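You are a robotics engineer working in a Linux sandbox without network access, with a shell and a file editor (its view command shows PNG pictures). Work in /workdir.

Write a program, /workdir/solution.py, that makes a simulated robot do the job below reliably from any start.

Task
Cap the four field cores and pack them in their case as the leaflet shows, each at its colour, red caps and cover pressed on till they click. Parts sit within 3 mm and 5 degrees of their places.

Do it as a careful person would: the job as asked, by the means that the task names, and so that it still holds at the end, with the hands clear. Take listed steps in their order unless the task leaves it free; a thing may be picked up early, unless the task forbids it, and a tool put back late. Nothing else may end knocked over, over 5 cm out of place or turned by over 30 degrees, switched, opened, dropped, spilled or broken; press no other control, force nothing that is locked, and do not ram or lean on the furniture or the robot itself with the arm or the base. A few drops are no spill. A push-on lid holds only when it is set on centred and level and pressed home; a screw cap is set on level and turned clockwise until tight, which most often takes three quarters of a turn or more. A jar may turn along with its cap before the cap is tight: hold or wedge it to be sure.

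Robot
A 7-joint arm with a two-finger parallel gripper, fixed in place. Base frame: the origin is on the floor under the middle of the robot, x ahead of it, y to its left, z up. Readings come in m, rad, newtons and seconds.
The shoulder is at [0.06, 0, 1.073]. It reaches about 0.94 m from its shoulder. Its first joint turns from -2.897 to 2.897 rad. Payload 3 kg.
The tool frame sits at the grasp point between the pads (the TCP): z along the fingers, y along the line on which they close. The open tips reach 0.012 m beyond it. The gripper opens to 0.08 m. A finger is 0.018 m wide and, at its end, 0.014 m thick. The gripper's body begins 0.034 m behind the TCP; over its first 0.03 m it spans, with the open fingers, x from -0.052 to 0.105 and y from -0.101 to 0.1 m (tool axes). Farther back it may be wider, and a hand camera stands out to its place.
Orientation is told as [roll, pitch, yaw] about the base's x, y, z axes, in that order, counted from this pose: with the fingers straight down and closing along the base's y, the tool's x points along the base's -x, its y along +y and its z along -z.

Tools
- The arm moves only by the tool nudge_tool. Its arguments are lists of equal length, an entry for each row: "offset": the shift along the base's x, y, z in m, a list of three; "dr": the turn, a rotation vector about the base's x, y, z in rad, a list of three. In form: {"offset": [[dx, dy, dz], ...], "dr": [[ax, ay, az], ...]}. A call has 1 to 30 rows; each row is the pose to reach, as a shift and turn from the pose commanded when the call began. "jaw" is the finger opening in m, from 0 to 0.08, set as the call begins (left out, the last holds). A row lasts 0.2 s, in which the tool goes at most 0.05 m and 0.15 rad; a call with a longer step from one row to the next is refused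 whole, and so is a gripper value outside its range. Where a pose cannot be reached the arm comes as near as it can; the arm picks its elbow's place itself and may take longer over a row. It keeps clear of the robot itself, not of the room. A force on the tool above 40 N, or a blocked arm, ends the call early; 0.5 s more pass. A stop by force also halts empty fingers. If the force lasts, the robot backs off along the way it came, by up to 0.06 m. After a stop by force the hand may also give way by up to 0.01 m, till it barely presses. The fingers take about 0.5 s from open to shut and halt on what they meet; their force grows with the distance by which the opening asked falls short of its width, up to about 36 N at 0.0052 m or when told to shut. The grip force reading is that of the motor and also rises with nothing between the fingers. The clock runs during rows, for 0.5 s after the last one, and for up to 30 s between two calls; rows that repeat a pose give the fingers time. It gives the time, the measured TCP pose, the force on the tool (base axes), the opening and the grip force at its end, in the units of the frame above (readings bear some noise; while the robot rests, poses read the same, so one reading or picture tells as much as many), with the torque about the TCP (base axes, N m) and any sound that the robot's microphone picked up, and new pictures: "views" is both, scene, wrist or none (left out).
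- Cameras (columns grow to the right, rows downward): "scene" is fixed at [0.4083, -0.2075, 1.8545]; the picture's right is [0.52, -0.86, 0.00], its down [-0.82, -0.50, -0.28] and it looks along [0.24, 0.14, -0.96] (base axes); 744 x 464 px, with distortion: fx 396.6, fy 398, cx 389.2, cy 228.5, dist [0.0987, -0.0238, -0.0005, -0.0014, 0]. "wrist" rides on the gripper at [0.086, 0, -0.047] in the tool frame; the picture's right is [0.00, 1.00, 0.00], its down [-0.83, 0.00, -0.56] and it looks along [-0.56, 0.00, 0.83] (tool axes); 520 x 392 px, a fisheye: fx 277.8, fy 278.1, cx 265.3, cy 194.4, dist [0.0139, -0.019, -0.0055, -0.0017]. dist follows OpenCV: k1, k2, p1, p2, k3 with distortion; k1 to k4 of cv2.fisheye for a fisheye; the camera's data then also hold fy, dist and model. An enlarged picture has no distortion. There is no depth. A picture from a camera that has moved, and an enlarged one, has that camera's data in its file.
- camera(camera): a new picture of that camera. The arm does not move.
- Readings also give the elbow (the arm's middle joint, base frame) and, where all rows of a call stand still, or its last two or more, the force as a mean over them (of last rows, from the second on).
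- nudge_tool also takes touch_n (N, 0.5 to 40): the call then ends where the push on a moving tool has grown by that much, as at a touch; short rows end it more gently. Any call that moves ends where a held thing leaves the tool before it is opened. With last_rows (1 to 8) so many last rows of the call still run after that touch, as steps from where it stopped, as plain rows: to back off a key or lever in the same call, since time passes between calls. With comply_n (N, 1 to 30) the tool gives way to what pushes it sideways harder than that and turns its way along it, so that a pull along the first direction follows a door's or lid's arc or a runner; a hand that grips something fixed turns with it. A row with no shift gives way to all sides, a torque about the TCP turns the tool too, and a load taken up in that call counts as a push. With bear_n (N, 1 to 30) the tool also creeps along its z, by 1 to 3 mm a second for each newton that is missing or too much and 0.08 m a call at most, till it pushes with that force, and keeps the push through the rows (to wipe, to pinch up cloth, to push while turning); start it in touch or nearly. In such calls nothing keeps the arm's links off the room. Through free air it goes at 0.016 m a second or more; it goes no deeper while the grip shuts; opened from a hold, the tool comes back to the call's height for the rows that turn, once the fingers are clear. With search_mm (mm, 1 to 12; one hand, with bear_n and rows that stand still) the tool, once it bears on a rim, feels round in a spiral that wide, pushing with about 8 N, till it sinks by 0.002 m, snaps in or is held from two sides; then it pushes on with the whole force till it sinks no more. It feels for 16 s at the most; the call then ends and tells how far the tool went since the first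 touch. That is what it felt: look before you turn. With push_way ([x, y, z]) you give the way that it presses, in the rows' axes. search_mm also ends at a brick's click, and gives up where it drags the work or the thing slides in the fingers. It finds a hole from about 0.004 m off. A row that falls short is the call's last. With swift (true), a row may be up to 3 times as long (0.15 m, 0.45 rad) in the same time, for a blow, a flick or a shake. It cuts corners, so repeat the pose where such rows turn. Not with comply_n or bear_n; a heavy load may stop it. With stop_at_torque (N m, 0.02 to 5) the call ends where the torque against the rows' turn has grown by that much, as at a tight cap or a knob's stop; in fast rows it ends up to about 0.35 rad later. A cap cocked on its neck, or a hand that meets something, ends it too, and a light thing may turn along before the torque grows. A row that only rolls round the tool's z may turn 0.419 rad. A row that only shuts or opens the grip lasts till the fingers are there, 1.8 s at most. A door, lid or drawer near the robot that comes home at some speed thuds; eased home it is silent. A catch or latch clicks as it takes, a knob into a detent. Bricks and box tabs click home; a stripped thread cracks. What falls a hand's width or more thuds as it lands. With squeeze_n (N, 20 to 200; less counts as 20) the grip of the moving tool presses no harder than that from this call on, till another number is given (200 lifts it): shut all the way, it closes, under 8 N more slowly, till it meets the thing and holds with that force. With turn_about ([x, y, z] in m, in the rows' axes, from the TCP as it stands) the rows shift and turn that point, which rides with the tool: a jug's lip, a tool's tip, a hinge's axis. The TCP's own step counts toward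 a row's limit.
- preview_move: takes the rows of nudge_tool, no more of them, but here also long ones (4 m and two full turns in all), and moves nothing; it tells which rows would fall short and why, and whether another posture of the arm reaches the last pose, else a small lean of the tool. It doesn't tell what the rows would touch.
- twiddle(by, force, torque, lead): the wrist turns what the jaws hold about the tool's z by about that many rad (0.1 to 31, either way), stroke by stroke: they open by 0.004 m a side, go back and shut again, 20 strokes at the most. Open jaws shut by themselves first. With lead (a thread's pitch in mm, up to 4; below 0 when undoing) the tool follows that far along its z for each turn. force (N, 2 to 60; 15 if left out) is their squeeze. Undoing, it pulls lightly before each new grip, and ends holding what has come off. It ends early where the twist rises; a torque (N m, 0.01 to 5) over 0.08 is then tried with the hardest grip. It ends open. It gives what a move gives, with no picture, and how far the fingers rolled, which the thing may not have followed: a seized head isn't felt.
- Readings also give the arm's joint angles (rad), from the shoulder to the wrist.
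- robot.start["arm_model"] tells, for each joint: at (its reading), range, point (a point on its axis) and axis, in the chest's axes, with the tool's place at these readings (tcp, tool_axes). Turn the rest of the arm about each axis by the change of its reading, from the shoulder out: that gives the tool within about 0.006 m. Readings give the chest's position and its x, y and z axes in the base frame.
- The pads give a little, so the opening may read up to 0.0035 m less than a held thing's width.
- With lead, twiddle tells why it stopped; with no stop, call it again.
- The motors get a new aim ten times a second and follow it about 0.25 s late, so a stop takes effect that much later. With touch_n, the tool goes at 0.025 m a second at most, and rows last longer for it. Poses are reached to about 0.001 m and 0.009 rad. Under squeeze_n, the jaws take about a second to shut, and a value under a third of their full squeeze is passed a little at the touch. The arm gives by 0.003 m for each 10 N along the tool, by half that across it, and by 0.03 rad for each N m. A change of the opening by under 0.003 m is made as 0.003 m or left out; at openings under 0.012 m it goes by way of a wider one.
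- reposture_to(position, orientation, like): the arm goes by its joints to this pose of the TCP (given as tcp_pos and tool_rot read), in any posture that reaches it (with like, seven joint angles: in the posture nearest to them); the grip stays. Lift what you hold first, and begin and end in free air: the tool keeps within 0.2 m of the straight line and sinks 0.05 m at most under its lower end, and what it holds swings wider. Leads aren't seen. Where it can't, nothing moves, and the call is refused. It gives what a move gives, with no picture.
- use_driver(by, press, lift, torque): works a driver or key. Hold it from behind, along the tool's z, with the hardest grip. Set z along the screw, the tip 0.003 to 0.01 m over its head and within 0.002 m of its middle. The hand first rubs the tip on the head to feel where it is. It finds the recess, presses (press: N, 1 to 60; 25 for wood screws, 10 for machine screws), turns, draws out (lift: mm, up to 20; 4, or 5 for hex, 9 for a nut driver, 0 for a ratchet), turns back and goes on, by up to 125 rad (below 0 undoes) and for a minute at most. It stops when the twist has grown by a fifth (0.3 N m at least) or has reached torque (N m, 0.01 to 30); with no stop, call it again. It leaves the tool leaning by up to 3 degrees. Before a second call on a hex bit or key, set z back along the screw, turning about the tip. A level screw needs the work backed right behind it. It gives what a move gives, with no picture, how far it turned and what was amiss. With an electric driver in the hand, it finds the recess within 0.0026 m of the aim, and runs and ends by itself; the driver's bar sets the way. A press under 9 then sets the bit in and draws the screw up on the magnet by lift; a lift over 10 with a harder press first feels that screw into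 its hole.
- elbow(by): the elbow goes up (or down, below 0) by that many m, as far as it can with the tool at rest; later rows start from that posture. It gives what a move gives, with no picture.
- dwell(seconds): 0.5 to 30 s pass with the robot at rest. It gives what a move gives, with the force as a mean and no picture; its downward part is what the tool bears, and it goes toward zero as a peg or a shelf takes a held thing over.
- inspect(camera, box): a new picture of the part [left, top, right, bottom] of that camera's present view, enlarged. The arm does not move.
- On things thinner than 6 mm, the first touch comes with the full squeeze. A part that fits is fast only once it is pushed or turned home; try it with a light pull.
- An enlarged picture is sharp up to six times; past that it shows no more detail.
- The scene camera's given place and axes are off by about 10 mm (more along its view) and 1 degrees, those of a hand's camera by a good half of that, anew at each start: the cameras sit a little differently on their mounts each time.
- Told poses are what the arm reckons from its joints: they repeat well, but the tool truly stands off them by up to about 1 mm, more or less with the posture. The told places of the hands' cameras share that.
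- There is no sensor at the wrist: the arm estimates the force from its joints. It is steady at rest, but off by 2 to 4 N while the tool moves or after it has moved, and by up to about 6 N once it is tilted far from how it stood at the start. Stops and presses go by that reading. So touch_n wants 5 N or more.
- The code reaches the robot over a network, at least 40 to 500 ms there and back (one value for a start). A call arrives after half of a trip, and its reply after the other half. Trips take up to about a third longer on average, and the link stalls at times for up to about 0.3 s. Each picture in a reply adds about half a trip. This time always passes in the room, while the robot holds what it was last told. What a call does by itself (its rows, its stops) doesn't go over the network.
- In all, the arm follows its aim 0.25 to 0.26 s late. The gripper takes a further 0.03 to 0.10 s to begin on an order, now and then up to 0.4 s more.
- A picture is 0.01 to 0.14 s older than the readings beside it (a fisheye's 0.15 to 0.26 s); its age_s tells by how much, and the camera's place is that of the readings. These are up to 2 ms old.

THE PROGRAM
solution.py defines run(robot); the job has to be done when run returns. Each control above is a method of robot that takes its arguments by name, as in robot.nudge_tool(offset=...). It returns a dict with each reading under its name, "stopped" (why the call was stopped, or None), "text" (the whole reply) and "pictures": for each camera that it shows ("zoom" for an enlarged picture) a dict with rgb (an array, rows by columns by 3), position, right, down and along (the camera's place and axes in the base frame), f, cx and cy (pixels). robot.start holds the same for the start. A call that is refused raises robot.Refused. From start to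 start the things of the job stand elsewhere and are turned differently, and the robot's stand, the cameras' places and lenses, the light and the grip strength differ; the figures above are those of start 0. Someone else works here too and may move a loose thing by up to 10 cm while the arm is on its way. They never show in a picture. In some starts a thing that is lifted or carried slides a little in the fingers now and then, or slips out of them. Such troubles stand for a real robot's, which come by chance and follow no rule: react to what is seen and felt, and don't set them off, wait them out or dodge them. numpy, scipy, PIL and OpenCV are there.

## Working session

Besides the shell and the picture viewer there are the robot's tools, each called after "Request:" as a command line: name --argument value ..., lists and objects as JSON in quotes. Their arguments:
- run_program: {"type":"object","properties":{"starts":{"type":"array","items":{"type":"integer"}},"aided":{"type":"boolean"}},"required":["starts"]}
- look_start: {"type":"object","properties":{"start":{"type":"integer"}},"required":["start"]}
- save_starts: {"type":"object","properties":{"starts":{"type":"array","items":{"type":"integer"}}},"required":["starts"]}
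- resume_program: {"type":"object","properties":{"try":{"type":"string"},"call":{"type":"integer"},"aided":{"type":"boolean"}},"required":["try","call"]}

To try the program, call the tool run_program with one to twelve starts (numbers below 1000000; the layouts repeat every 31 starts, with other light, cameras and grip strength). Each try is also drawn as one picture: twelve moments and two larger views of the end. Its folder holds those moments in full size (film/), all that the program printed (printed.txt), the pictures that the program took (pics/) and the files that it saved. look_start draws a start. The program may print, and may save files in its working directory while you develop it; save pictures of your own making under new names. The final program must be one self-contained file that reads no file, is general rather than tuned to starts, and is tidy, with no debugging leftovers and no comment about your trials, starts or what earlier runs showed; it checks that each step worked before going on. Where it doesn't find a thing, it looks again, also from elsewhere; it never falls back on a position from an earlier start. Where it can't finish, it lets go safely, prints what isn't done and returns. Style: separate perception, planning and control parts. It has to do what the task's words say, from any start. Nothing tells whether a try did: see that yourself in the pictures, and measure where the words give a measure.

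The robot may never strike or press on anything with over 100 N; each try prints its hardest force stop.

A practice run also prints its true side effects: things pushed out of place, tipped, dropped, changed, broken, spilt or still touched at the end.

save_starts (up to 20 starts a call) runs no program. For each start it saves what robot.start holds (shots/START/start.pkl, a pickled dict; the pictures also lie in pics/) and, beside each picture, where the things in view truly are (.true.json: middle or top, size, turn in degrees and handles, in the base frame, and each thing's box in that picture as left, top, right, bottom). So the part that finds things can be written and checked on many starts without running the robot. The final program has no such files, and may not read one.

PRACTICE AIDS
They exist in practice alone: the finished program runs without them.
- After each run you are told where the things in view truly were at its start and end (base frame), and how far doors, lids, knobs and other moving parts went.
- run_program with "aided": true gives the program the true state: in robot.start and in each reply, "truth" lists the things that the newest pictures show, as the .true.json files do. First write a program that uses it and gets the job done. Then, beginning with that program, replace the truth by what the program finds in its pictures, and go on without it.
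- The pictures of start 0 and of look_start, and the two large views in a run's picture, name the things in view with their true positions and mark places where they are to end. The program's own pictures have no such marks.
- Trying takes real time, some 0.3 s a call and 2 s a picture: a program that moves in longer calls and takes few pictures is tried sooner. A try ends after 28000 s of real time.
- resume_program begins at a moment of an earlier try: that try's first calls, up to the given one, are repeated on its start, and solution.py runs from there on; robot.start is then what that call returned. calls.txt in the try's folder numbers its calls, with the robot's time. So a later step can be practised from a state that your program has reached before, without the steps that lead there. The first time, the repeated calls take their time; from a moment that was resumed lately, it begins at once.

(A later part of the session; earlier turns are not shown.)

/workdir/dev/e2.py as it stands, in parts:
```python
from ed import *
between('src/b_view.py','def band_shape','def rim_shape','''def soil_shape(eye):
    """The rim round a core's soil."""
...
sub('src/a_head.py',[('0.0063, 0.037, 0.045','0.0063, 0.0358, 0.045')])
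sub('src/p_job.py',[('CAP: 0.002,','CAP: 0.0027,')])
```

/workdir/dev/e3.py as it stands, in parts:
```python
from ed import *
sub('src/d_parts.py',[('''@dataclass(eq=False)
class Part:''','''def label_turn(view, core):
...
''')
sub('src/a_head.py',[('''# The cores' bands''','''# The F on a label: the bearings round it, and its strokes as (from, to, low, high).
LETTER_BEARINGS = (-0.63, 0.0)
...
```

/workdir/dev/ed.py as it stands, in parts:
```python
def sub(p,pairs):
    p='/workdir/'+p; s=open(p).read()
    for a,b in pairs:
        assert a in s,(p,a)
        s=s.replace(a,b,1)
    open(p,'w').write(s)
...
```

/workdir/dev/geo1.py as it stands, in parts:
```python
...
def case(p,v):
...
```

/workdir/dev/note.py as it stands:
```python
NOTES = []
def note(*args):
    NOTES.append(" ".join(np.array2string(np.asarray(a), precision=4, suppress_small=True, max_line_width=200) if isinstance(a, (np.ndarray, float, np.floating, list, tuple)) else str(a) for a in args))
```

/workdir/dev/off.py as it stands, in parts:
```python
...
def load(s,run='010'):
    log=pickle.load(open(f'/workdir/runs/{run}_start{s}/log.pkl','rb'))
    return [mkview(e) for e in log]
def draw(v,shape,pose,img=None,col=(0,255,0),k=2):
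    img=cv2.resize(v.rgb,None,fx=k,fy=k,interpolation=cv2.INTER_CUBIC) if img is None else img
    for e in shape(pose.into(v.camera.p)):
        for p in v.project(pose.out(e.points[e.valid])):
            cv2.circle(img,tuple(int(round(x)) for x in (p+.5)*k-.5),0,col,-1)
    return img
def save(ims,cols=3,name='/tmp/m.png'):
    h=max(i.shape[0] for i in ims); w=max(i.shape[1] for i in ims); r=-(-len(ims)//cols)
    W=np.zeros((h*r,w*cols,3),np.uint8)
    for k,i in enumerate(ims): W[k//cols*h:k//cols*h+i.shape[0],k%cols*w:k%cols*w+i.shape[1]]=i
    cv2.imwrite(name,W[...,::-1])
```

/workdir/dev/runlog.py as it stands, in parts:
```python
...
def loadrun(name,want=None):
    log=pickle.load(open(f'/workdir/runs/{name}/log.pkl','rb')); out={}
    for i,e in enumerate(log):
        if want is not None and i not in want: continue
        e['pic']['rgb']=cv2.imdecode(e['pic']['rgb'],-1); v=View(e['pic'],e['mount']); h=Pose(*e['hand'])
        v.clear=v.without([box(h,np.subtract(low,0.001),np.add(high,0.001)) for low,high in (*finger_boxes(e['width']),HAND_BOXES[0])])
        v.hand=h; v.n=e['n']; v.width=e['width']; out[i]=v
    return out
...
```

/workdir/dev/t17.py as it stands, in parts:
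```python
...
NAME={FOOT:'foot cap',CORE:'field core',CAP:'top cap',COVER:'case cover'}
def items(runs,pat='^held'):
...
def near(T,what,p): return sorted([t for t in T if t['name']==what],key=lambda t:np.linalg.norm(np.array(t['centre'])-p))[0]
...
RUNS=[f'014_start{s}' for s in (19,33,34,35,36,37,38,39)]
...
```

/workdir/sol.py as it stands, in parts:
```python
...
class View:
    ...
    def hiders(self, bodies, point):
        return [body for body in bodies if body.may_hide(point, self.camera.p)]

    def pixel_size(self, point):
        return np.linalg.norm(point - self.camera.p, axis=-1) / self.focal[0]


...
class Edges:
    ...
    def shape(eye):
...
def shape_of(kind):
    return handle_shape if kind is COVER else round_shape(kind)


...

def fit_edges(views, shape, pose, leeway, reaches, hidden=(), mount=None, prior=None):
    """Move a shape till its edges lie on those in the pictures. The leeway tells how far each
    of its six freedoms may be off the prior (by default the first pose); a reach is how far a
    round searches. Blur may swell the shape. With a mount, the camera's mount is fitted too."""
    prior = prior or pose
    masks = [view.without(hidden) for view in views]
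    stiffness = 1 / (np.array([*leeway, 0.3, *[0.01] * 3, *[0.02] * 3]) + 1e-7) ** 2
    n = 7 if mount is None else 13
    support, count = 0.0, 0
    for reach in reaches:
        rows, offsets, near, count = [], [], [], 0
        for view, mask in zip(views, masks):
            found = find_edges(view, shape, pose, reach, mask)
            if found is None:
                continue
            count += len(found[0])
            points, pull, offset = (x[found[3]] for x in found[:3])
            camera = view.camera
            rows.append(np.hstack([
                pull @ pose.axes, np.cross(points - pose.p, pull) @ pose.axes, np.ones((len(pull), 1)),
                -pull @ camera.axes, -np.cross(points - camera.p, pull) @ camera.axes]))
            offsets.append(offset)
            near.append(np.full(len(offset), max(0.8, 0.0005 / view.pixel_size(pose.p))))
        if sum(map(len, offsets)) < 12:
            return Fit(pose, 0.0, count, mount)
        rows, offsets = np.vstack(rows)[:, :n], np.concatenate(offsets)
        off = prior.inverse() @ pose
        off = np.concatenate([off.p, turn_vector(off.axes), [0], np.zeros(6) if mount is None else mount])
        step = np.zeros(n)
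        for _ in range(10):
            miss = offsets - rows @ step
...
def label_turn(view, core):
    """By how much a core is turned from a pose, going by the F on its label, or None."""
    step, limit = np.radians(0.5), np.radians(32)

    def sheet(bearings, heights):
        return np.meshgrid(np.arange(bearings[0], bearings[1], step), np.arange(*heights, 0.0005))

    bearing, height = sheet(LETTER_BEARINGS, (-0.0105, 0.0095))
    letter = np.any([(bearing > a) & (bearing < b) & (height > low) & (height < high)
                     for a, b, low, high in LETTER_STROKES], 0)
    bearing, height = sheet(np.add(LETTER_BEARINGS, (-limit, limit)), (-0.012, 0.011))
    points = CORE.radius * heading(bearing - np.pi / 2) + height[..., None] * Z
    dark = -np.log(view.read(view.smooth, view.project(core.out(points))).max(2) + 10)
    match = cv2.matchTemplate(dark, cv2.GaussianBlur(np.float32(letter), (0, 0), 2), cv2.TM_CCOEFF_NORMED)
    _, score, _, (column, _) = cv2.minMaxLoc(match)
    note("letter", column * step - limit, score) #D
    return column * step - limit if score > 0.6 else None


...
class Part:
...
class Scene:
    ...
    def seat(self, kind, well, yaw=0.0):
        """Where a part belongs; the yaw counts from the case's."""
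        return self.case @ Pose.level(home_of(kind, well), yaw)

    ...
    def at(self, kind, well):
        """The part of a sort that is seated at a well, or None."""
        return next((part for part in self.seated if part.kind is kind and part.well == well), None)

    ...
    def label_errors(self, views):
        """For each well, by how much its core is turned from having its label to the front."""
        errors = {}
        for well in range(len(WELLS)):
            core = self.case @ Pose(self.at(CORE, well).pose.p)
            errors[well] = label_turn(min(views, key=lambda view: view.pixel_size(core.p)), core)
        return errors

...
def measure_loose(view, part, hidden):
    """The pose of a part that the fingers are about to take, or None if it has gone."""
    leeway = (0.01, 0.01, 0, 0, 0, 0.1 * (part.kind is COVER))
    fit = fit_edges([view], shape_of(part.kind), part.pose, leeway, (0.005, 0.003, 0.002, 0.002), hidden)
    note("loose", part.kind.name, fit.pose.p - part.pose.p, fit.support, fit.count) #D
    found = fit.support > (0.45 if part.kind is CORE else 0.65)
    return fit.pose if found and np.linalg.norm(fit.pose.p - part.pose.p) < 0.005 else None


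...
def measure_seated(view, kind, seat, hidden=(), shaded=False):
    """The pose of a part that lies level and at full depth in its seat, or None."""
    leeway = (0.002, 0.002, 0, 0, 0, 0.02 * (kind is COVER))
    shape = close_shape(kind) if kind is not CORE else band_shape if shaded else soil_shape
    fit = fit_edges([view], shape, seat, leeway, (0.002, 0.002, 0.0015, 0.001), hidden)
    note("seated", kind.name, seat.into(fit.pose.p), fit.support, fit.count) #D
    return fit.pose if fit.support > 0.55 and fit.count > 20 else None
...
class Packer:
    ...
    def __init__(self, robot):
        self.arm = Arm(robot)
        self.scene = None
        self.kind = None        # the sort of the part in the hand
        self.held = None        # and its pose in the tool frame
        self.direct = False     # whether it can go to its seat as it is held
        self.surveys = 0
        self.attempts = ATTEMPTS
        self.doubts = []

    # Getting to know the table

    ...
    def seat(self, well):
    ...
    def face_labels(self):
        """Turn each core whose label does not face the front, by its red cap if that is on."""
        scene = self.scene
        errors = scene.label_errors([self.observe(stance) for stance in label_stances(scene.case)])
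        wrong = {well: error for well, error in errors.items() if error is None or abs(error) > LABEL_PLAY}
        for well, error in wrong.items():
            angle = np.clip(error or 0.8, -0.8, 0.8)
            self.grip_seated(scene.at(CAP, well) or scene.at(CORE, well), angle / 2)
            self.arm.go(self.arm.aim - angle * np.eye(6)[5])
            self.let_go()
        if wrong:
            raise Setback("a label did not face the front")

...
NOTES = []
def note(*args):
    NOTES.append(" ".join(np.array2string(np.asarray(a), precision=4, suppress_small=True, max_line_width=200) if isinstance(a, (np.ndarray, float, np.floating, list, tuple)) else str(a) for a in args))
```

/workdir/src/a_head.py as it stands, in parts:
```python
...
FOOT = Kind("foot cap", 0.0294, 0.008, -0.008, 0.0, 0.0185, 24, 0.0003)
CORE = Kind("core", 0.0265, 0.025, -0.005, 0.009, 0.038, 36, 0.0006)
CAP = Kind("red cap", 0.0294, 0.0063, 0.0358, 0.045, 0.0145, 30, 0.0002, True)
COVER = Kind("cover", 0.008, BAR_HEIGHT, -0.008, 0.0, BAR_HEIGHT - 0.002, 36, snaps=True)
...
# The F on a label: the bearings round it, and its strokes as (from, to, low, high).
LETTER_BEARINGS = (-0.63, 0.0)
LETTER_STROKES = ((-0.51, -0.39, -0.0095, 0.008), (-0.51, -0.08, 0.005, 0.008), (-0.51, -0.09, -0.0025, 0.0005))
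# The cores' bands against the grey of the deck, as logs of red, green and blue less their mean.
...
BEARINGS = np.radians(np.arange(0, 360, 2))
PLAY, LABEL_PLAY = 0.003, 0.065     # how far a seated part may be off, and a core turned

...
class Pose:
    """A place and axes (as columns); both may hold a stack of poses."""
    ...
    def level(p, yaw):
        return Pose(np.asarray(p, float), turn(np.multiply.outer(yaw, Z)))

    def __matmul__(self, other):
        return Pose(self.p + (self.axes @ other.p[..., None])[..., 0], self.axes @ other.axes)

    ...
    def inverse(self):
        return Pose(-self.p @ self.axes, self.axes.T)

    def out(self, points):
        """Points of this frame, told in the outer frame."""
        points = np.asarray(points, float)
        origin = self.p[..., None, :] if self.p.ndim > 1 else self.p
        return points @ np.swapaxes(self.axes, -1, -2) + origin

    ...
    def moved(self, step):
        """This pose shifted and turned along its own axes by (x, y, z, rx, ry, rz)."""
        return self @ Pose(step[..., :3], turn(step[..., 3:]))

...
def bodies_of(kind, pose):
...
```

```bash
cd /workdir/dev; cat > t33.py <<'E'
from t17 import *
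ims=[]
for name,i in (('015_start26',23),('015_start30',23),('015_start30',45)):
    v=loadrun(name,[i])[i]; T=pickle.load(open(f'/workdir/runs/{name}/log.pkl','rb'))[i]['truth']; p=np.array(near(T,'foot cap',v.hand.p)['centre'])
    pose=Pose(np.array([*p[:2],0.7483]))
    for zl in (0,0.002,0.01):
        fit=fit_edges([v],shape_of(FOOT),pose,(0.01,0.01,zl,0,0,0),(0.005,0.003,0.002,0.002)); print(name,zl,fit.pose.p-pose.p,fit.support,v.camera.p-pose.p)
    ims.append(draw(v,shape_of(FOOT),pose,k=2)[380:940,250:810])
    print(v.told.inverse().__matmul__(v.camera).p)
save(ims,3)
E
python3 t33.py; grep -h calibrated ../runs/015_start{26,30}/notes.txt
```

```text
015_start26 0 [-0.0014 -0.0017 -0.    ] 0.5227272727272727 [0.0269 0.0344 0.1301]
015_start26 0.002 [-0.0022 -0.0027 -0.0039] 0.6022727272727273 [0.0269 0.0344 0.1301]
015_start26 0.01 [-0.0022 -0.0028 -0.0041] 0.6136363636363636 [0.0269 0.0344 0.1301]
[-0.0045  0.0006 -0.0005]
015_start30 0 [-0.0022 -0.002  -0.    ] 0.48863636363636365 [0.0091 0.0408 0.127 ]
015_start30 0.002 [-0.0026 -0.0033 -0.004 ] 0.6818181818181818 [0.0091 0.0408 0.127 ]
015_start30 0.01 [-0.0027 -0.0034 -0.0043] 0.6818181818181818 [0.0091 0.0408 0.127 ]
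[-0.0063 -0.0064  0.0079]
015_start30 0 [-0.0034 -0.0034  0.    ] 0.48863636363636365 [0.0117 0.0448 0.1245]
015_start30 0.002 [-0.0034 -0.0038 -0.0055] 0.5 [0.0117 0.0448 0.1245]
015_start30 0.01 [-0.0035 -0.0039 -0.0058] 0.4772727272727273 [0.0117 0.0448 0.1245]
[-0.0063 -0.0064  0.0079]
calibrated [0.5828 0.4142 0.7642] -0.7858 [-0.0045  0.0006 -0.0005  0.0077  0.0125 -0.0025] 0.9347
calibrated [0.5468 0.4493 0.7648] -0.7839 [-0.0063 -0.0064  0.0079 -0.0126 -0.0048 -0.0015] 0.9281
```

View /tmp/m.png

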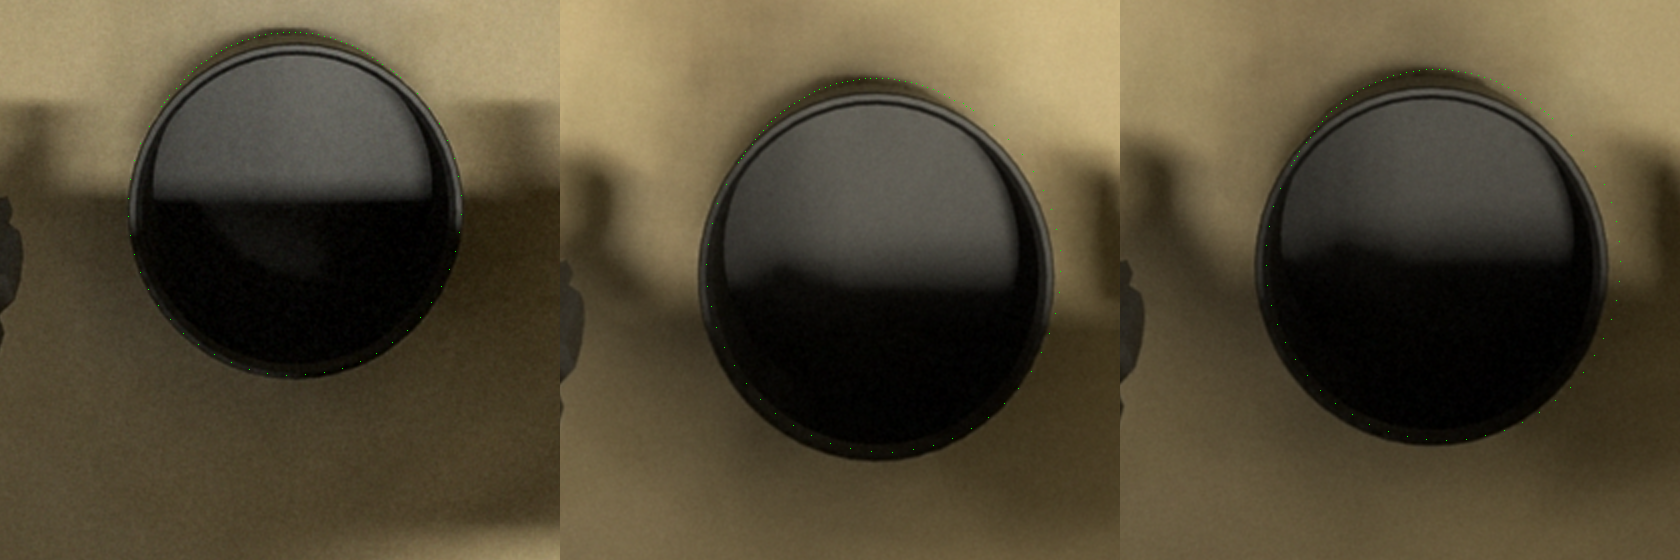

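```bash
cd /workdir/dev; cat > e4.py <<'E'
from ed import *
sub('src/b_view.py',[('hidden=(), mount=None, prior=None):','hidden=(), mount=None, slop=0.0005):'),
('''    prior = prior or pose
''','''    prior = pose
'''),
('''may be off the prior (by default the first pose); a reach is how far a
    round searches. Blur may swell the shape. With a mount, the camera's mount is fitted too."""''','''may be off the first pose; a reach is how far a round searches; within
    the slop a point counts as lying on an edge. Blur may swell the shape. With a mount, the
    camera's mount is fitted too."""'''),
('max(0.8, 0.0005 / view','max(0.8, slop / view')])
sub('src/d_parts.py',[
('''(0.005, 0.003, 0.002, 0.002), hidden)
    note("loose"''','''(0.005, 0.003, 0.002, 0.002), hidden,
                    slop=0.0005 if part.kind is COVER else 0.0015)
    note("loose"'''),
('''    found = fit.support > (0.45 if part.kind is CORE else 0.65)
    return fit.pose if found and''','''    return fit.pose if fit.support > 0.65 and'''),
('score > 0.6 else','score > 0.68 else'),
('''            core = self.case @ Pose(self.at(CORE, well).pose.p)
            errors[well] = label_turn(min(views, key=lambda view: view.pixel_size(core.p)), core)
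''','''            top = self.at(CAP, well) or self.at(CORE, well)
            view = min(views, key=lambda view: view.pixel_size(self.case.out(top.pose.p)))
            core = self.seat(CORE, well)
            core.p[:2] = (measure_seated(view, top.kind, self.case @ top.pose) or core).p[:2]
            errors[well] = label_turn(view, core)
''')])
sub('src/a_head.py',[('(-0.63, 0.0)','(-0.614, 0.016)'),
('((-0.51, -0.39, -0.0095, 0.008), (-0.51, -0.08, 0.005, 0.008), (-0.51, -0.09, -0.0025, 0.0005))','((-0.494, -0.374, -0.0095, 0.008), (-0.494, -0.064, 0.005, 0.008),\n                  (-0.494, -0.074, -0.0025, 0.0005))'),
('0.003, 0.065','0.003, 0.06')])
sub('src/p_job.py',[('''        wrong = {well: error for well, error in errors.items() if error is None or abs(error) > LABEL_PLAY}
        for well, error in wrong.items():
            angle = np.clip(error or 0.8, -0.8, 0.8)
''','''        self.unread = [well for well, error in errors.items() if error is None]
        wrong = {well: error for well, error in errors.items() if abs(error or 0) > LABEL_PLAY}
        for well, angle in wrong.items():
'''),
('''        self.doubts = []
''','''        self.doubts = []
        self.unread = []
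''')])
E
python3 e4.py; cd ..; ./build.sh; cp debug.py solution.py; cd dev; cat > t29.py <<'E'
from t17 import *
import sol
R15=[f'015_start{s}' for s in (38,37,23,26,29,30,15,20)]
R={}; seen=set()
for name,i,v,kind,took,T in items(RUNS+R15,'^loose'):
    t=near(T,NAME[kind],v.hand.p); p=np.array(t['centre'])
    pose=Pose.level([*p[:2],0.7403+kind.half],np.radians(t['yaw']))
    others=v.hiders([b for k in (FOOT,CORE,CAP) for x in T if x['name']==NAME[k] and x is not t for b in bodies_of(k,Pose(np.array(x['centre'])))],pose.p)
    r=measure_loose(v,Part(kind,pose),others); s=float(sol.NOTES[-1].split()[-2]); bad=[]
    for d in ((.012,0),(0,.012),(-.009,-.009),(.03,0)):
        q=pose.moved(np.array([*d,0,0,0,0])); bad.append(measure_loose(v,Part(kind,q),others) is not None)
    R.setdefault(kind.name,[]).append((s,np.mean(bad)))
    if r is None: print(name,i,sol.NOTES[-1])
for k,x in R.items(): print(k,len(x),np.percentile(x,[0,5,50,95,100],axis=0).T.round(2)[0],np.mean(x,0)[1])
E
python3 t29.py
```

```text
015_start15 11 loose foot cap [-0.0007  0.0014 -0.    ] 0. 57
foot cap 99 [0.2  0.93 1.   1.   1.  ] 0.010101010101010102
core 59 [0.84 0.89 0.95 0.99 1.  ] 0.038135593220338986
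red cap 37 [1. 1. 1. 1. 1.] 0.0
cover 9 [0.88 0.9  0.95 0.96 0.97] 0.2777777777777778
```

Request:
run_program --starts '[26,30,23,29,28,37]' --aided true

```text
start 26: the program ran to its end; ended at 702 s after 351 calls; force stops 0; side effects: none; picture: runs/016_start26/film.png
truly, at the start (base frame, m): foot cap middle [0.379, 0.547, 0.748], turned -82.0 degrees; field core middle [0.25, 0.573, 0.765], turned -103.0 degrees; foot cap middle [0.326, 0.653, 0.748], turned 103.0 degrees; field core middle [0.695, 0.127, 0.765], turned -30.0 degrees; foot cap middle [0.471, 0.642, 0.748], turned 73.0 degrees; field core middle [0.794, 0.048, 0.765], turned 147.0 degrees; foot cap middle [0.519, 0.741, 0.748], turned 30.0 degrees; field core middle [0.325, 0.449, 0.765], turned 31.0 degrees; top cap middle [0.613, 0.208, 0.746], turned 26.0 degrees; top cap middle [0.736, 0.232, 0.746], turned -132.0 degrees; top cap middle [0.842, 0.34, 0.746], turned 53.0 degrees; top cap middle [0.874, 0.129, 0.746], turned 153.0 degrees; case cover middle [0.683, 0.507, 0.786], turned -47.0 degrees; core case middle [0.579, 0.409, 0.752], turned -45.0 degrees
truly, at the end (base frame, m): foot cap middle [0.665, 0.334, 0.764], turned -142.0 degrees; field core middle [0.505, 0.496, 0.784], turned -46.0 degrees; foot cap middle [0.611, 0.388, 0.764], turned 66.0 degrees; field core middle [0.557, 0.442, 0.784], turned -46.0 degrees; foot cap middle [0.557, 0.442, 0.764], turned 96.0 degrees; field core middle [0.612, 0.388, 0.784], turned -46.0 degrees; foot cap middle [0.504, 0.496, 0.764], turned -65.0 degrees; field core middle [0.665, 0.335, 0.784], turned -46.0 degrees; top cap middle [0.665, 0.335, 0.806], turned 117.0 degrees; top cap middle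 [0.611, 0.388, 0.806], turned -131.0 degrees; top cap middle [0.505, 0.496, 0.806], turned -10.0 degrees; top cap middle [0.557, 0.442, 0.806], turned 115.0 degrees; case cover middle [0.584, 0.414, 0.803], turned -45.0 degrees; core case middle [0.58, 0.41, 0.752], turned -45.0 degrees; leaflet middle [0.894, 0.587, 0.873], turned -37.0 degrees
The case is packed.

start 30: the program ran to its end; ended at 642 s after 379 calls; force stops 0; side effects: none; picture: runs/016_start30/film.png
truly, at the start (base frame, m): foot cap middle [0.353, 0.578, 0.748], turned -27.0 degrees; field core middle [0.188, 0.667, 0.765], turned -114.0 degrees; foot cap middle [0.305, 0.706, 0.748], turned -75.0 degrees; field core middle [0.662, 0.184, 0.765], turned -88.0 degrees; foot cap middle [0.444, 0.683, 0.748], turned -74.0 degrees; field core middle [0.804, 0.118, 0.765], turned 91.0 degrees; foot cap middle [0.411, 0.811, 0.748], turned -138.0 degrees; field core middle [0.331, 0.456, 0.765], turned 114.0 degrees; top cap middle [0.704, 0.29, 0.746], turned -40.0 degrees; top cap middle [0.769, 0.229, 0.746], turned 39.0 degrees; top cap middle [0.824, 0.373, 0.746], turned -139.0 degrees; top cap middle [0.885, 0.265, 0.746], turned 54.0 degrees; case cover middle [0.654, 0.535, 0.786], turned -51.0 degrees; core case middle [0.544, 0.445, 0.752], turned -45.0 degrees
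truly, at the end (base frame, m): field core middle [0.469, 0.531, 0.784], turned -46.0 degrees; foot cap middle [0.576, 0.423, 0.764], turned -83.0 degrees; field core middle [0.522, 0.477, 0.784], turned -45.0 degrees; foot cap middle [0.522, 0.477, 0.764], turned -51.0 degrees; field core middle [0.576, 0.423, 0.784], turned -43.0 degrees; foot cap middle [0.468, 0.531, 0.764], turned 109.0 degrees; top cap middle [0.629, 0.369, 0.806], turned -16.0 degrees; top cap middle [0.576, 0.423, 0.806], turned 39.0 degrees; top cap middle [0.522, 0.477, 0.806], turned 169.0 degrees; top cap middle [0.469, 0.531, 0.806], turned -6.0 degrees; case cover middle [0.548, 0.449, 0.803], turned -45.0 degrees; core case middle [0.544, 0.445, 0.752], turned -45.0 degrees; leaflet middle [0.74, 0.746, 0.873], turned -40.0 degrees
Trying again: a core slipped out of the fingers.
The case is packed.

start 23: the program ran to its end; ended at 587 s after 343 calls; force stops 0; side effects: none; picture: runs/016_start23/film.png
truly, at the start (base frame, m): foot cap middle [0.378, 0.591, 0.748], turned -49.0 degrees; field core middle [0.274, 0.637, 0.765], turned -51.0 degrees; foot cap middle [0.204, 0.732, 0.748], turned -176.0 degrees; field core middle [0.578, 0.255, 0.765], turned -51.0 degrees; foot cap middle [0.435, 0.664, 0.748], turned -55.0 degrees; field core middle [0.65, 0.175, 0.765], turned -78.0 degrees; foot cap middle [0.345, 0.716, 0.748], turned -130.0 degrees; field core middle [0.3, 0.552, 0.765], turned -63.0 degrees; top cap middle [0.687, 0.268, 0.746], turned 67.0 degrees; top cap middle [0.771, 0.204, 0.746], turned 12.0 degrees; top cap middle [0.8, 0.324, 0.746], turned 36.0 degrees; top cap middle [0.92, 0.184, 0.746], turned -159.0 degrees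; case cover middle [0.636, 0.547, 0.786], turned -48.0 degrees
truly, at the end (base frame, m): foot cap middle [0.629, 0.369, 0.764], turned -79.0 degrees; field core middle [0.47, 0.53, 0.784], turned -46.0 degrees; foot cap middle [0.576, 0.423, 0.764], turned 162.0 degrees; field core middle [0.523, 0.475, 0.784], turned -46.0 degrees; foot cap middle [0.522, 0.475, 0.764], turned -40.0 degrees; field core middle [0.576, 0.424, 0.784], turned -45.0 degrees; foot cap middle [0.469, 0.53, 0.764], turned -87.0 degrees; top cap middle [0.629, 0.369, 0.806], turned 104.0 degrees; top cap middle [0.576, 0.424, 0.806], turned 5.0 degrees; top cap middle [0.523, 0.475, 0.806], turned 6.0 degrees; top cap middle [0.47, 0.53, 0.806], turned 148.0 degrees; case cover middle [0.549, 0.449, 0.803], turned -45.0 degrees; core case middle [0.544, 0.445, 0.752], turned -45.0 degrees; leaflet middle [0.82, 0.691, 0.873], turned -47.0 degrees
Trying again: a core slipped out of the fingers.
The case is packed.

start 29: the program ran to its end; ended at 546 s after 319 calls; force stops 0; side effects: none; picture: runs/016_start29/film.png
truly, at the start (base frame, m): foot cap middle [0.361, 0.46, 0.748], turned -44.0 degrees; field core middle [0.289, 0.512, 0.765], turned -95.0 degrees; foot cap middle [0.444, 0.66, 0.748], turned 48.0 degrees; field core middle [0.61, 0.049, 0.765], turned -20.0 degrees; foot cap middle [0.441, 0.545, 0.748], turned -31.0 degrees; field core middle [0.733, -0.031, 0.765], turned -39.0 degrees; foot cap middle [0.331, 0.608, 0.748], turned -67.0 degrees; field core middle [0.341, 0.356, 0.765], turned -37.0 degrees; top cap middle [0.717, 0.098, 0.746], turned 43.0 degrees; top cap middle [0.836, -0.003, 0.746], turned -45.0 degrees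; top cap middle [0.787, 0.176, 0.746], turned 41.0 degrees; top cap middle [0.916, 0.2, 0.746], turned -58.0 degrees; case cover middle [0.63, 0.423, 0.786], turned -48.0 degrees; core case middle [0.544, 0.303, 0.752], turned -45.0 degrees
truly, at the end (base frame, m): foot cap middle [0.629, 0.228, 0.764], turned -44.0 degrees; field core middle [0.467, 0.388, 0.784], turned -43.0 degrees; foot cap middle [0.467, 0.388, 0.764], turned 48.0 degrees; field core middle [0.522, 0.333, 0.784], turned -46.0 degrees; foot cap middle [0.521, 0.333, 0.764], turned 88.0 degrees; foot cap middle [0.575, 0.282, 0.764], turned -45.0 degrees; top cap middle [0.63, 0.228, 0.806], turned 133.0 degrees; top cap middle [0.522, 0.333, 0.806], turned -49.0 degrees; top cap middle [0.575, 0.281, 0.806], turned 41.0 degrees; top cap middle [0.467, 0.388, 0.806], turned -112.0 degrees; case cover middle [0.548, 0.308, 0.803], turned -45.0 degrees; core case middle [0.544, 0.304, 0.752], turned -45.0 degrees; leaflet middle [0.774, 0.55, 0.873], turned -49.0 degrees
Trying again: a label did not face the front.
The case is packed.

start 28: the program ran to its end; ended at 569 s after 296 calls; force stops 0; side effects: none; picture: runs/016_start28/film.png
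truly, at the start (base frame, m): foot cap middle [0.274, 0.424, 0.748], turned -67.0 degrees; field core middle [0.159, 0.397, 0.765], turned 24.0 degrees; foot cap middle [0.148, 0.545, 0.748], turned 28.0 degrees; field core middle [0.474, 0.12, 0.765], turned -122.0 degrees; foot cap middle [0.344, 0.508, 0.748], turned 151.0 degrees; field core middle [0.607, -0.003, 0.765], turned -122.0 degrees; foot cap middle [0.274, 0.621, 0.748], turned -160.0 degrees; field core middle [0.296, 0.284, 0.765], turned -136.0 degrees; top cap middle [0.643, 0.151, 0.746], turned 44.0 degrees; top cap middle [0.68, 0.076, 0.746], turned 45.0 degrees; top cap middle [0.704, 0.245, 0.746], turned -134.0 degrees; top cap middle [0.814, 0.198, 0.746], turned 107.0 degrees; case cover middle [0.572, 0.41, 0.786], turned -47.0 degrees
truly, at the end (base frame, m): foot cap middle [0.559, 0.228, 0.764], turned -90.0 degrees; field core middle [0.397, 0.389, 0.784], turned -43.0 degrees; foot cap middle [0.504, 0.281, 0.764], turned 28.0 degrees; field core middle [0.451, 0.334, 0.784], turned -46.0 degrees; foot cap middle [0.451, 0.335, 0.764], turned 151.0 degrees; field core middle [0.504, 0.281, 0.784], turned -45.0 degrees; foot cap middle [0.397, 0.389, 0.764], turned -161.0 degrees; field core middle [0.559, 0.228, 0.784], turned -47.0 degrees; top cap middle [0.559, 0.228, 0.806], turned 82.0 degrees; top cap middle [0.504, 0.281, 0.806], turned 55.0 degrees; top cap middle [0.451, 0.334, 0.806], turned -134.0 degrees; top cap middle [0.397, 0.389, 0.806], turned 107.0 degrees; case cover middle [0.478, 0.308, 0.803], turned -45.0 degrees; core case middle [0.473, 0.303, 0.752], turned -45.0 degrees; leaflet middle [0.634, 0.632, 0.873], turned -45.0 degrees
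Trying again: a foot cap is not where it was.
The case is packed.

start 37: the program ran to its end; ended at 584 s after 333 calls; force stops 0; side effects: none; picture: runs/016_start37/film.png
truly, at the start (base frame, m): foot cap middle [0.279, 0.664, 0.748], turned -30.0 degrees; field core middle [0.112, 0.651, 0.765], turned 43.0 degrees; foot cap middle [0.198, 0.705, 0.748], turned 44.0 degrees; field core middle [0.537, 0.214, 0.765], turned -18.0 degrees; foot cap middle [0.434, 0.712, 0.748], turned -4.0 degrees; field core middle [0.639, 0.143, 0.765], turned 139.0 degrees; foot cap middle [0.26, 0.8, 0.748], turned 40.0 degrees; field core middle [0.198, 0.561, 0.765], turned 44.0 degrees; top cap middle [0.622, 0.263, 0.746], turned 52.0 degrees; top cap middle [0.735, 0.081, 0.746], turned 142.0 degrees; top cap middle [0.732, 0.28, 0.746], turned -177.0 degrees; top cap middle [0.878, 0.317, 0.746], turned -139.0 degrees; case cover middle [0.597, 0.524, 0.786], turned -50.0 degrees; core case middle [0.473, 0.445, 0.752], turned -45.0 degrees
truly, at the end (base frame, m): foot cap middle [0.558, 0.368, 0.764], turned -97.0 degrees; field core middle [0.396, 0.53, 0.784], turned -44.0 degrees; foot cap middle [0.505, 0.422, 0.764], turned -24.0 degrees; field core middle [0.45, 0.476, 0.784], turned -47.0 degrees; foot cap middle [0.45, 0.476, 0.764], turned 138.0 degrees; field core middle [0.505, 0.422, 0.784], turned -47.0 degrees; foot cap middle [0.396, 0.53, 0.764], turned 92.0 degrees; top cap middle [0.558, 0.368, 0.806], turned 97.0 degrees; top cap middle [0.505, 0.422, 0.806], turned 143.0 degrees; top cap middle [0.45, 0.476, 0.806], turned -177.0 degrees; top cap middle [0.396, 0.53, 0.806], turned 171.0 degrees; case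 cover middle [0.478, 0.449, 0.803], turned -45.0 degrees; core case middle [0.473, 0.445, 0.752], turned -45.0 degrees; leaflet middle [0.736, 0.705, 0.873], turned -37.0 degrees
The case is packed.
```

```bash
cd /workdir; ls; ls src dev; wc -l src/*; ls runs | tail -20; cat build.sh
```

```text
build.sh
debug.py
dev
final.py
mont.py
pics
runs
shots
sol.py
solution.py
src
start0
stats.py
t1.py
dev:
base.py
cal.pkl
e1.py
e2.py
e3.py
e4.py
ed.py
geo1.py
geo2.py
n.sh
note.py
off.py
rows.pkl
runlog.py
t10.py
t11.py
t12.py
t13.py
t14.py
t15.py
t16.py
t17.py
t18.py
t19.py
t2.py
t20.py
t21.py
t22.py
t23.py
t24.py
t25.py
t26.py
t27.py
t28.py
t29.py
t3.py
t30.py
t31.py
t32.py
t33.py
t4.py
t5.py
t6.py
t7.py
t8.py
t9.py
tail.py
tail_collect.py
tr.py
vis0.py

src:
a_head.py
b_view.py
c_case.py
d_parts.py
g_stance.py
h_plan.py
m_arm.py
p_job.py
  250 src/a_head.py
  364 src/b_view.py
   93 src/c_case.py
  362 src/d_parts.py
   55 src/g_stance.py
  241 src/h_plan.py
   84 src/m_arm.py
  398 src/p_job.py
 1847 total
014_start34
014_start35
014_start36
014_start37
014_start38
014_start39
015_start15
015_start20
015_start23
015_start26
015_start29
015_start30
015_start37
015_start38
016_start23
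016_start26
016_start28
016_start29
016_start30
016_start37
#!/bin/bash
cd /workdir
cat src/[a-y]_*.py | grep -v '#D$' | sed -e :a -e '/^\n*$/{$d;N;ba' -e '}' > final.py
cat src/[a-y]_*.py dev/note.py > sol.py
cat sol.py dev/tail.py > debug.py
```

```bash
cd /workdir; cat src/p_job.py
```

```text
# ======================================================================================
# The job
# ======================================================================================

NEAR_WINDOW, WIDE_WINDOW = (115, 90, 415, 390), (100, 35, 430, 365)
HOVER = 0.022       # height of a part over its rim while it is measured
SHORTFALL = {FOOT: 0.002, CORE: 0.002, CAP: 0.0027, COVER: 0.004}    # more means it is on its rim
ATTEMPTS = 12


class Packer:
    """Joins perception, planning and control into the steps of the leaflet."""

    def __init__(self, robot):
        self.arm = Arm(robot)
        self.scene = None
        self.kind = None        # the sort of the part in the hand
        self.held = None        # and its pose in the tool frame
        self.direct = False     # whether it can go to its seat as it is held
        self.surveys = 0
        self.attempts = ATTEMPTS
        self.doubts = []
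        self.unread = []

    # Getting to know the table

    def search_case(self):
        arm = self.arm
        arm.rise(max(1.12 - arm.stance[2], 0))
        for stance in search_stances(arm.stance):
            arm.go(stance)
            case = find_case(arm.look())
            if case:
                arm.go(survey_stances(case, 0)[1])
                view = arm.look()
                case = find_case(view)
            if case:
                return case, view
        raise Stuck("the case is nowhere to be seen")

    def set_up(self):
        """Find the case, learn how the camera sits on the hand, and find the parts."""
        arm = self.arm
        for _ in range(3):
            case, first = self.search_case()
            views = [first]
            for stance in (*survey_stances(case, 0)[::2], *calibration_stances(case)):
                arm.go(stance)
                views.append(arm.look())
            try:
                fit = calibrate(views, case)
                break
            except Setback as setback:
                print(f"Looking again: {setback}.")
        else:
            raise Stuck("the case could not be measured")
        note("calibrated", fit.pose.p, fit.pose.yaw, fit.mount, fit.support) #D
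        arm.mount = fit.mount
        self.scene = Scene(fit.pose, *read_case(views, fit.pose))
        for view in views:
            self.scene.update(view)

    def held_bodies(self):
        return bodies_of(self.kind, self.arm.hand @ self.held) if self.kind else []

    def observe(self, stance):
        self.travel(stance)
        view = self.arm.look()
        view.clear = view.without(self.held_bodies())
        self.scene.update(view)
        return view

    def find_case_again(self):
        scene = self.scene
        for turn_number in range(3):
            view = self.observe(survey_stances(scene.case, turn_number)[1])
            case = find_case(view, [scene.case.p[2]], scene.stacks)
            if case:
                scene.case, scene.case_lost = Pose.level([*case.p[:2], scene.case.p[2]], case.yaw), False
                scene.update(view)
                return
        raise Setback("the case is not to be seen")

    def survey(self):
        self.surveys += 1
        for stance in survey_stances(self.scene.case, self.surveys):
            self.observe(stance)

    # Moving

    def holds(self):
        return abs(self.arm.width - 2 * self.kind.radius) < 0.0045

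    def check_grip(self):
        if self.kind and not self.holds():
            kind, self.kind = self.kind, None
            self.arm.set_jaw(JAW_OPEN)
            raise Setback(f"a {kind.name} slipped out of the fingers")

    def travel(self, goal):
        arm = self.arm
        points = hand_skin(JAW_OPEN)
        if self.kind:
            points = np.concatenate([points, *[body.skin() for body in bodies_of(self.kind, self.held)]])
        for corner in plan_route(self.scene, arm.aim, goal, points):
            if (abs(corner - arm.aim) > arm.ASTRAY).any():
                arrived = arm.go(corner, step=0.035 if self.kind else 0.045)
                self.check_grip()
                if not arrived:
                    raise Setback("the hand was stopped on its way")

    # Taking a part

    def choose(self, kind, well):
        """The part for a place: the nearest cap, or the core of the well's colour, once its
        label has been found."""
        scene = self.scene
        for look in range(8):
            parts = sorted((part for part in scene.of_kind(kind) if part.misses < 2),
                           key=lambda part: range_of(part.pose.p))
            if kind is CORE:
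                parts = [part for band in (scene.tags[well], None) for part in parts
                         if part.side.band(scene.grey) == band]
            if not parts:
                self.survey()
                continue
            if kind is not CORE:
                return parts[0]
            bearing, sure = parts[0].side.label()
            note("label", parts[0].pose.p, parts[0].side.band(scene.grey), bearing, sure) #D
            if sure and parts[0].side.band(scene.grey) is not None:
                return parts[0]
            self.observe(plan_side_view(scene, parts[0], bearing + 0.4 * (look > 2) * (-1) ** look))
        raise Setback(f"no fitting {kind.name} is to be seen")

    def grasp_for(self, part, seat):
        if part.kind is CORE:
            part.pose = Pose.level(part.pose.p, part.side.label()[0] + np.pi / 2)
        return plan_grasp(self.scene, part, seat, self.arm.stance[5])

    def approach(self, part, seat):
        """Come over a part, look at it once more, and give the grasp."""
        kind = part.kind
        height = 0.085 if kind is COVER else 2 * kind.half - kind.grip + 0.065
        self.observe(within_reach(shifted(self.grasp_for(part, seat).stance, height * Z), 0.003))
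        if part.misses or part not in self.scene.loose:
            part.misses = 2
            raise Setback(f"a {kind.name} is not where it was")
        grasp = self.grasp_for(part, seat)
        if grasp.room < -0.002:
            raise Setback(f"there is no room to take a {kind.name}")
        over = shifted(grasp.stance, height * Z)
        if np.linalg.norm(over - self.arm.stance) > 0.02:
            self.travel(over)
        return grasp

    def make_room(self, part):
        """If a loose thing keeps the hand from a part, set that thing aside."""
        if self.grasp_for(part, None).room < TIGHT:
            other, keep_out = find_blocker(self.scene, part, self.arm.stance[5])
            if other:
                self.take(other, self.approach(other, None))
                self.park(keep_out)

    def take(self, part, grasp):
        arm, kind = self.arm, part.kind
        arm.go(shifted(grasp.stance, 0.032 * Z), jaw=opening(kind, 0.008 if grasp.direct else 0.011))
        view = arm.look(NEAR_WINDOW)
        pose = measure_loose(view, part, view.hiders(self.scene.bodies(part), part.pose.p))
        if pose is None:
            arm.rise(0.04, jaw=JAW_OPEN)
            raise Setback(f"a {kind.name} has moved")
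        goal, part.pose = shifted(grasp.stance, pose.p - part.pose.p), pose
        if not arm.feel_toward(goal, 0.004, 7) and arm.stance[2] > goal[2] + 0.003:
            arm.rise(0.06, jaw=JAW_OPEN)
            raise Setback(f"the fingers met something over a {kind.name}")
        self.close_on(kind, pose)
        self.direct = grasp.direct
        self.scene.loose.remove(part)

    def close_on(self, kind, pose):
        arm = self.arm
        arm.set_jaw(0, squeeze_n=kind.squeeze)
        self.kind, self.held = kind, arm.hand.inverse() @ pose
        note("took", self.held.p, arm.width) #D
        self.held.p[1] = 0
        if not self.holds():
            self.let_go()
            raise Setback(f"the fingers missed a {kind.name}")

    def let_go(self):
        self.arm.ease_off()
        self.arm.set_jaw(opening(self.kind, 0.004))
        self.kind = None
        self.arm.rise(0.035)
        self.arm.rise(0.03, jaw=JAW_OPEN)

    def set_down(self, height):
        """Lower the held part by feel, at most by this height, and let it go."""
        arm, kind = self.arm, self.kind
        arm.feel_toward(shifted(arm.aim, -height * Z), 0.002, 5)
        self.check_grip()
        pose = arm.hand @ self.held
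        self.let_go()
        self.scene.loose.append(Part(kind, Pose.level([*pose.p[:2], self.scene.table + kind.half], pose.yaw)))

    def park(self, keep_out=()):
        """Set the held part down on a free spot."""
        stance = plan_parking(self.scene, self.kind, self.held, self.arm.hand @ self.held, keep_out)
        height = 0.09 if self.scene.case_lost else 0.014
        self.travel(shifted(stance, height * Z))
        self.set_down(height + 0.002)

    def grip_seated(self, part, askew=0.0):
        """Take hold of a part that is in the case."""
        arm, kind, pose = self.arm, part.kind, self.scene.case @ part.pose
        stance = stance_at_seat(self.scene, kind, pose, askew)
        self.travel(shifted(stance, 0.06 * Z))
        arm.go(shifted(stance, 0.03 * Z), jaw=opening(kind, 0.007))
        arm.feel_toward(shifted(stance, (kind is FOOT) * 0.003 * Z), 0.003, 7)
        self.close_on(kind, pose)

    # Seating a part

    def align(self, well, yaw):
        """Measure the held part and the case in one picture till the part hangs just over its
        seat. Gives the seat."""
        arm, scene, kind = self.arm, self.scene, self.kind
        for _ in range(5):
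            view = arm.look(NEAR_WINDOW)
            pose = measure_held(view, kind, arm.hand @ self.held, arm.hand)
            if pose is None or pose.tilt > 0.3:
                raise Setback(f"a {kind.name} sits badly in the fingers")
            self.held = arm.hand.inverse() @ pose
            seat = scene.sight_seat(view, kind, well, yaw, self.held_bodies())
            if seat is None:
                scene.case_lost = True
                raise Setback("the case is not where it was")
            over = shifted(stance_for(self.held, seat, arm.stance[5]), (kind.rim - kind.seat + HOVER) * Z)
            change = over - arm.stance
            note("align", change) #D
            if np.linalg.norm(change[:3]) < 0.004 and np.linalg.norm(change[3:]) < 0.05:
                return seat
            arm.go(over, step=0.015)
            self.check_grip()
        raise Setback(f"a {kind.name} does not keep still in the fingers")

    def insert(self, seat, searching):
        """Lower the held part into its seat. False if it stays on the rim."""
        arm, kind = self.arm, self.kind
        home = stance_for(self.held, seat, arm.stance[5])
        arm.go(shifted(home, (kind.rim - kind.seat + 0.005) * Z), step=0.01)
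        self.check_grip()
        lowest = max(home[2] - 0.001, self.scene.case.p[2] + FINGER_TIP + 0.001)
        arm.feel_toward(shifted(home, (lowest - home[2]) * Z), 0.0015, 12)
        note("touch", (arm.stance - home), arm.force) #D
        self.check_grip()
        if searching and arm.stance[2] > lowest + SHORTFALL[kind]:
            arm.bear(10, 5, search_mm=3)
            note("search", (arm.stance - home), arm.force) #D
            self.check_grip()
        return arm.stance[2] < lowest + SHORTFALL[kind]

    def press(self, snaps):
        """Press the held part till it has clicked."""
        arm = self.arm
        for force in (24, 29):
            arm.bear(force, 8)
            note("press", arm.stance, arm.force, arm.snaps - snaps) #D
            arm.ease_off()
            if arm.snaps > snaps:
                return True
        return False

    def sits_well(self, part):
        """Look at a part that has just been seated, if need be from two more sides."""
        arm, scene = self.arm, self.scene
        for askew in (0, 0.8, -1.6):
            if askew:
                self.travel(within_reach(arm.aim + askew * np.eye(6)[5]))
            view = arm.look(WIDE_WINDOW)
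            if scene.sight_seated(view, part, scene.follow_case(view) or scene.case):
                return True
        return False

    def seat(self, well):
        arm, scene, kind = self.arm, self.scene, self.kind
        self.direct = False
        stance = plan_seating(scene, kind, self.held, scene.seat(kind, well))
        yaw = (hand_pose(stance) @ self.held).yaw - scene.case.yaw
        over = shifted(stance, (kind.rim - kind.seat + HOVER) * Z)
        tallest = max([body.pose.p[2] + body.half[2] - scene.case.p[2] for body in scene.stacks()], default=0)
        self.travel(shifted(over, max(tallest + 0.012 - kind.rim - HOVER, 0) * Z))
        snaps = arm.snaps
        for attempt in range(4):
            if self.insert(self.align(well, yaw), attempt > 1) and (not kind.snaps or self.press(snaps)):
                break
            arm.rise(over[2] - arm.stance[2], step=0.01)
            self.check_grip()
        else:
            raise Setback(f"a {kind.name} does not go home")
        self.let_go()
        part = Part(kind, Pose.level(home_of(kind, well), yaw), well=well)
        scene.seated.append(part)
        if not self.sits_well(part):
            if kind.snaps:
                self.doubts.append(f"a {kind.name} clicked but does not show in its place")
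                return
            scene.seated.remove(part)
            self.grip_seated(part)
            self.direct = True
            raise Setback(f"a {kind.name} does not sit well")

    # The steps of the job

    def install(self, kind, well):
        """Fetch a part and put it in its place."""
        while not self.scene.at(kind, well):
            if self.kind and not self.direct:
                self.park()
            if self.scene.case_lost:
                self.find_case_again()
            if not self.kind:
                part = self.choose(kind, well)
                self.make_room(part)
                self.take(part, self.approach(part, self.scene.seat(kind, well)))
            if self.direct:
                self.seat(well)
            else:
                self.spend_attempt(f"a {kind.name} has to be taken anew")

    def face_labels(self):
        """Turn each core whose label does not face the front, by its red cap if that is on."""
        scene = self.scene
        errors = scene.label_errors([self.observe(stance) for stance in label_stances(scene.case)])
        self.unread = [well for well, error in errors.items() if error is None]
        wrong = {well: error for well, error in errors.items() if abs(error or 0) > LABEL_PLAY}
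        for well, angle in wrong.items():
            self.grip_seated(scene.at(CAP, well) or scene.at(CORE, well), angle / 2)
            self.arm.go(self.arm.aim - angle * np.eye(6)[5])
            self.let_go()
        if wrong:
            raise Setback("a label did not face the front")

    def measure_case(self):
        """Measure the case with the hand turned as it will be when it brings the cover."""
        scene = self.scene
        self.travel(shifted(stance_at_seat(scene, COVER, scene.seat(COVER, None)), 0.06 * Z))
        if not scene.follow_case(self.arm.look()):
            self.find_case_again()
            raise Setback("the case is not where it was")

    def spend_attempt(self, reason):
        note("SETBACK", reason) #D
        self.attempts -= 1
        if not self.attempts:
            raise Stuck(reason)

    def persist(self, step, *arguments):
        """Do a step, again and again if it meets with setbacks."""
        self.attempts = ATTEMPTS
        while True:
            try:
                return step(*arguments)
            except Setback as setback:
                self.spend_attempt(setback)
                print(f"Trying again: {setback}.")

    def steps(self):
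        """The steps of the job, each with its name."""
        def row(kind):
            return [(f"{kind.name} {well + 1}", self.install, kind, well) for well in (3, 2, 1, 0)]

        return [*row(FOOT), *row(CORE), ("label check", self.face_labels),
                *row(CAP), ("last label check", self.face_labels),
                ("case check", self.measure_case), ("cover", self.install, COVER, None)]

    def withdraw(self):
        """Let go safely of whatever is held, and take the hand clear."""
        for release in (self.park, lambda: self.set_down(self.arm.stance[2] - self.scene.table)):
            if self.kind:
                with contextlib.suppress(Setback):
                    release()
        self.arm.rise(max(1.0 - self.arm.stance[2], 0))


def run(robot):
    packer = Packer(robot)
    steps = packer.steps()
    try:
        packer.set_up()
        while steps:
            packer.persist(*steps[0][1:])
            steps.pop(0)
        print("The case is packed.", *[f"But {doubt}." for doubt in packer.doubts])
    except (Stuck, robot.Refused) as reason:
        print(f"Stopped: {reason}. Not done: {', '.join(step[0] for step in steps)}.")
    packer.withdraw()
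```

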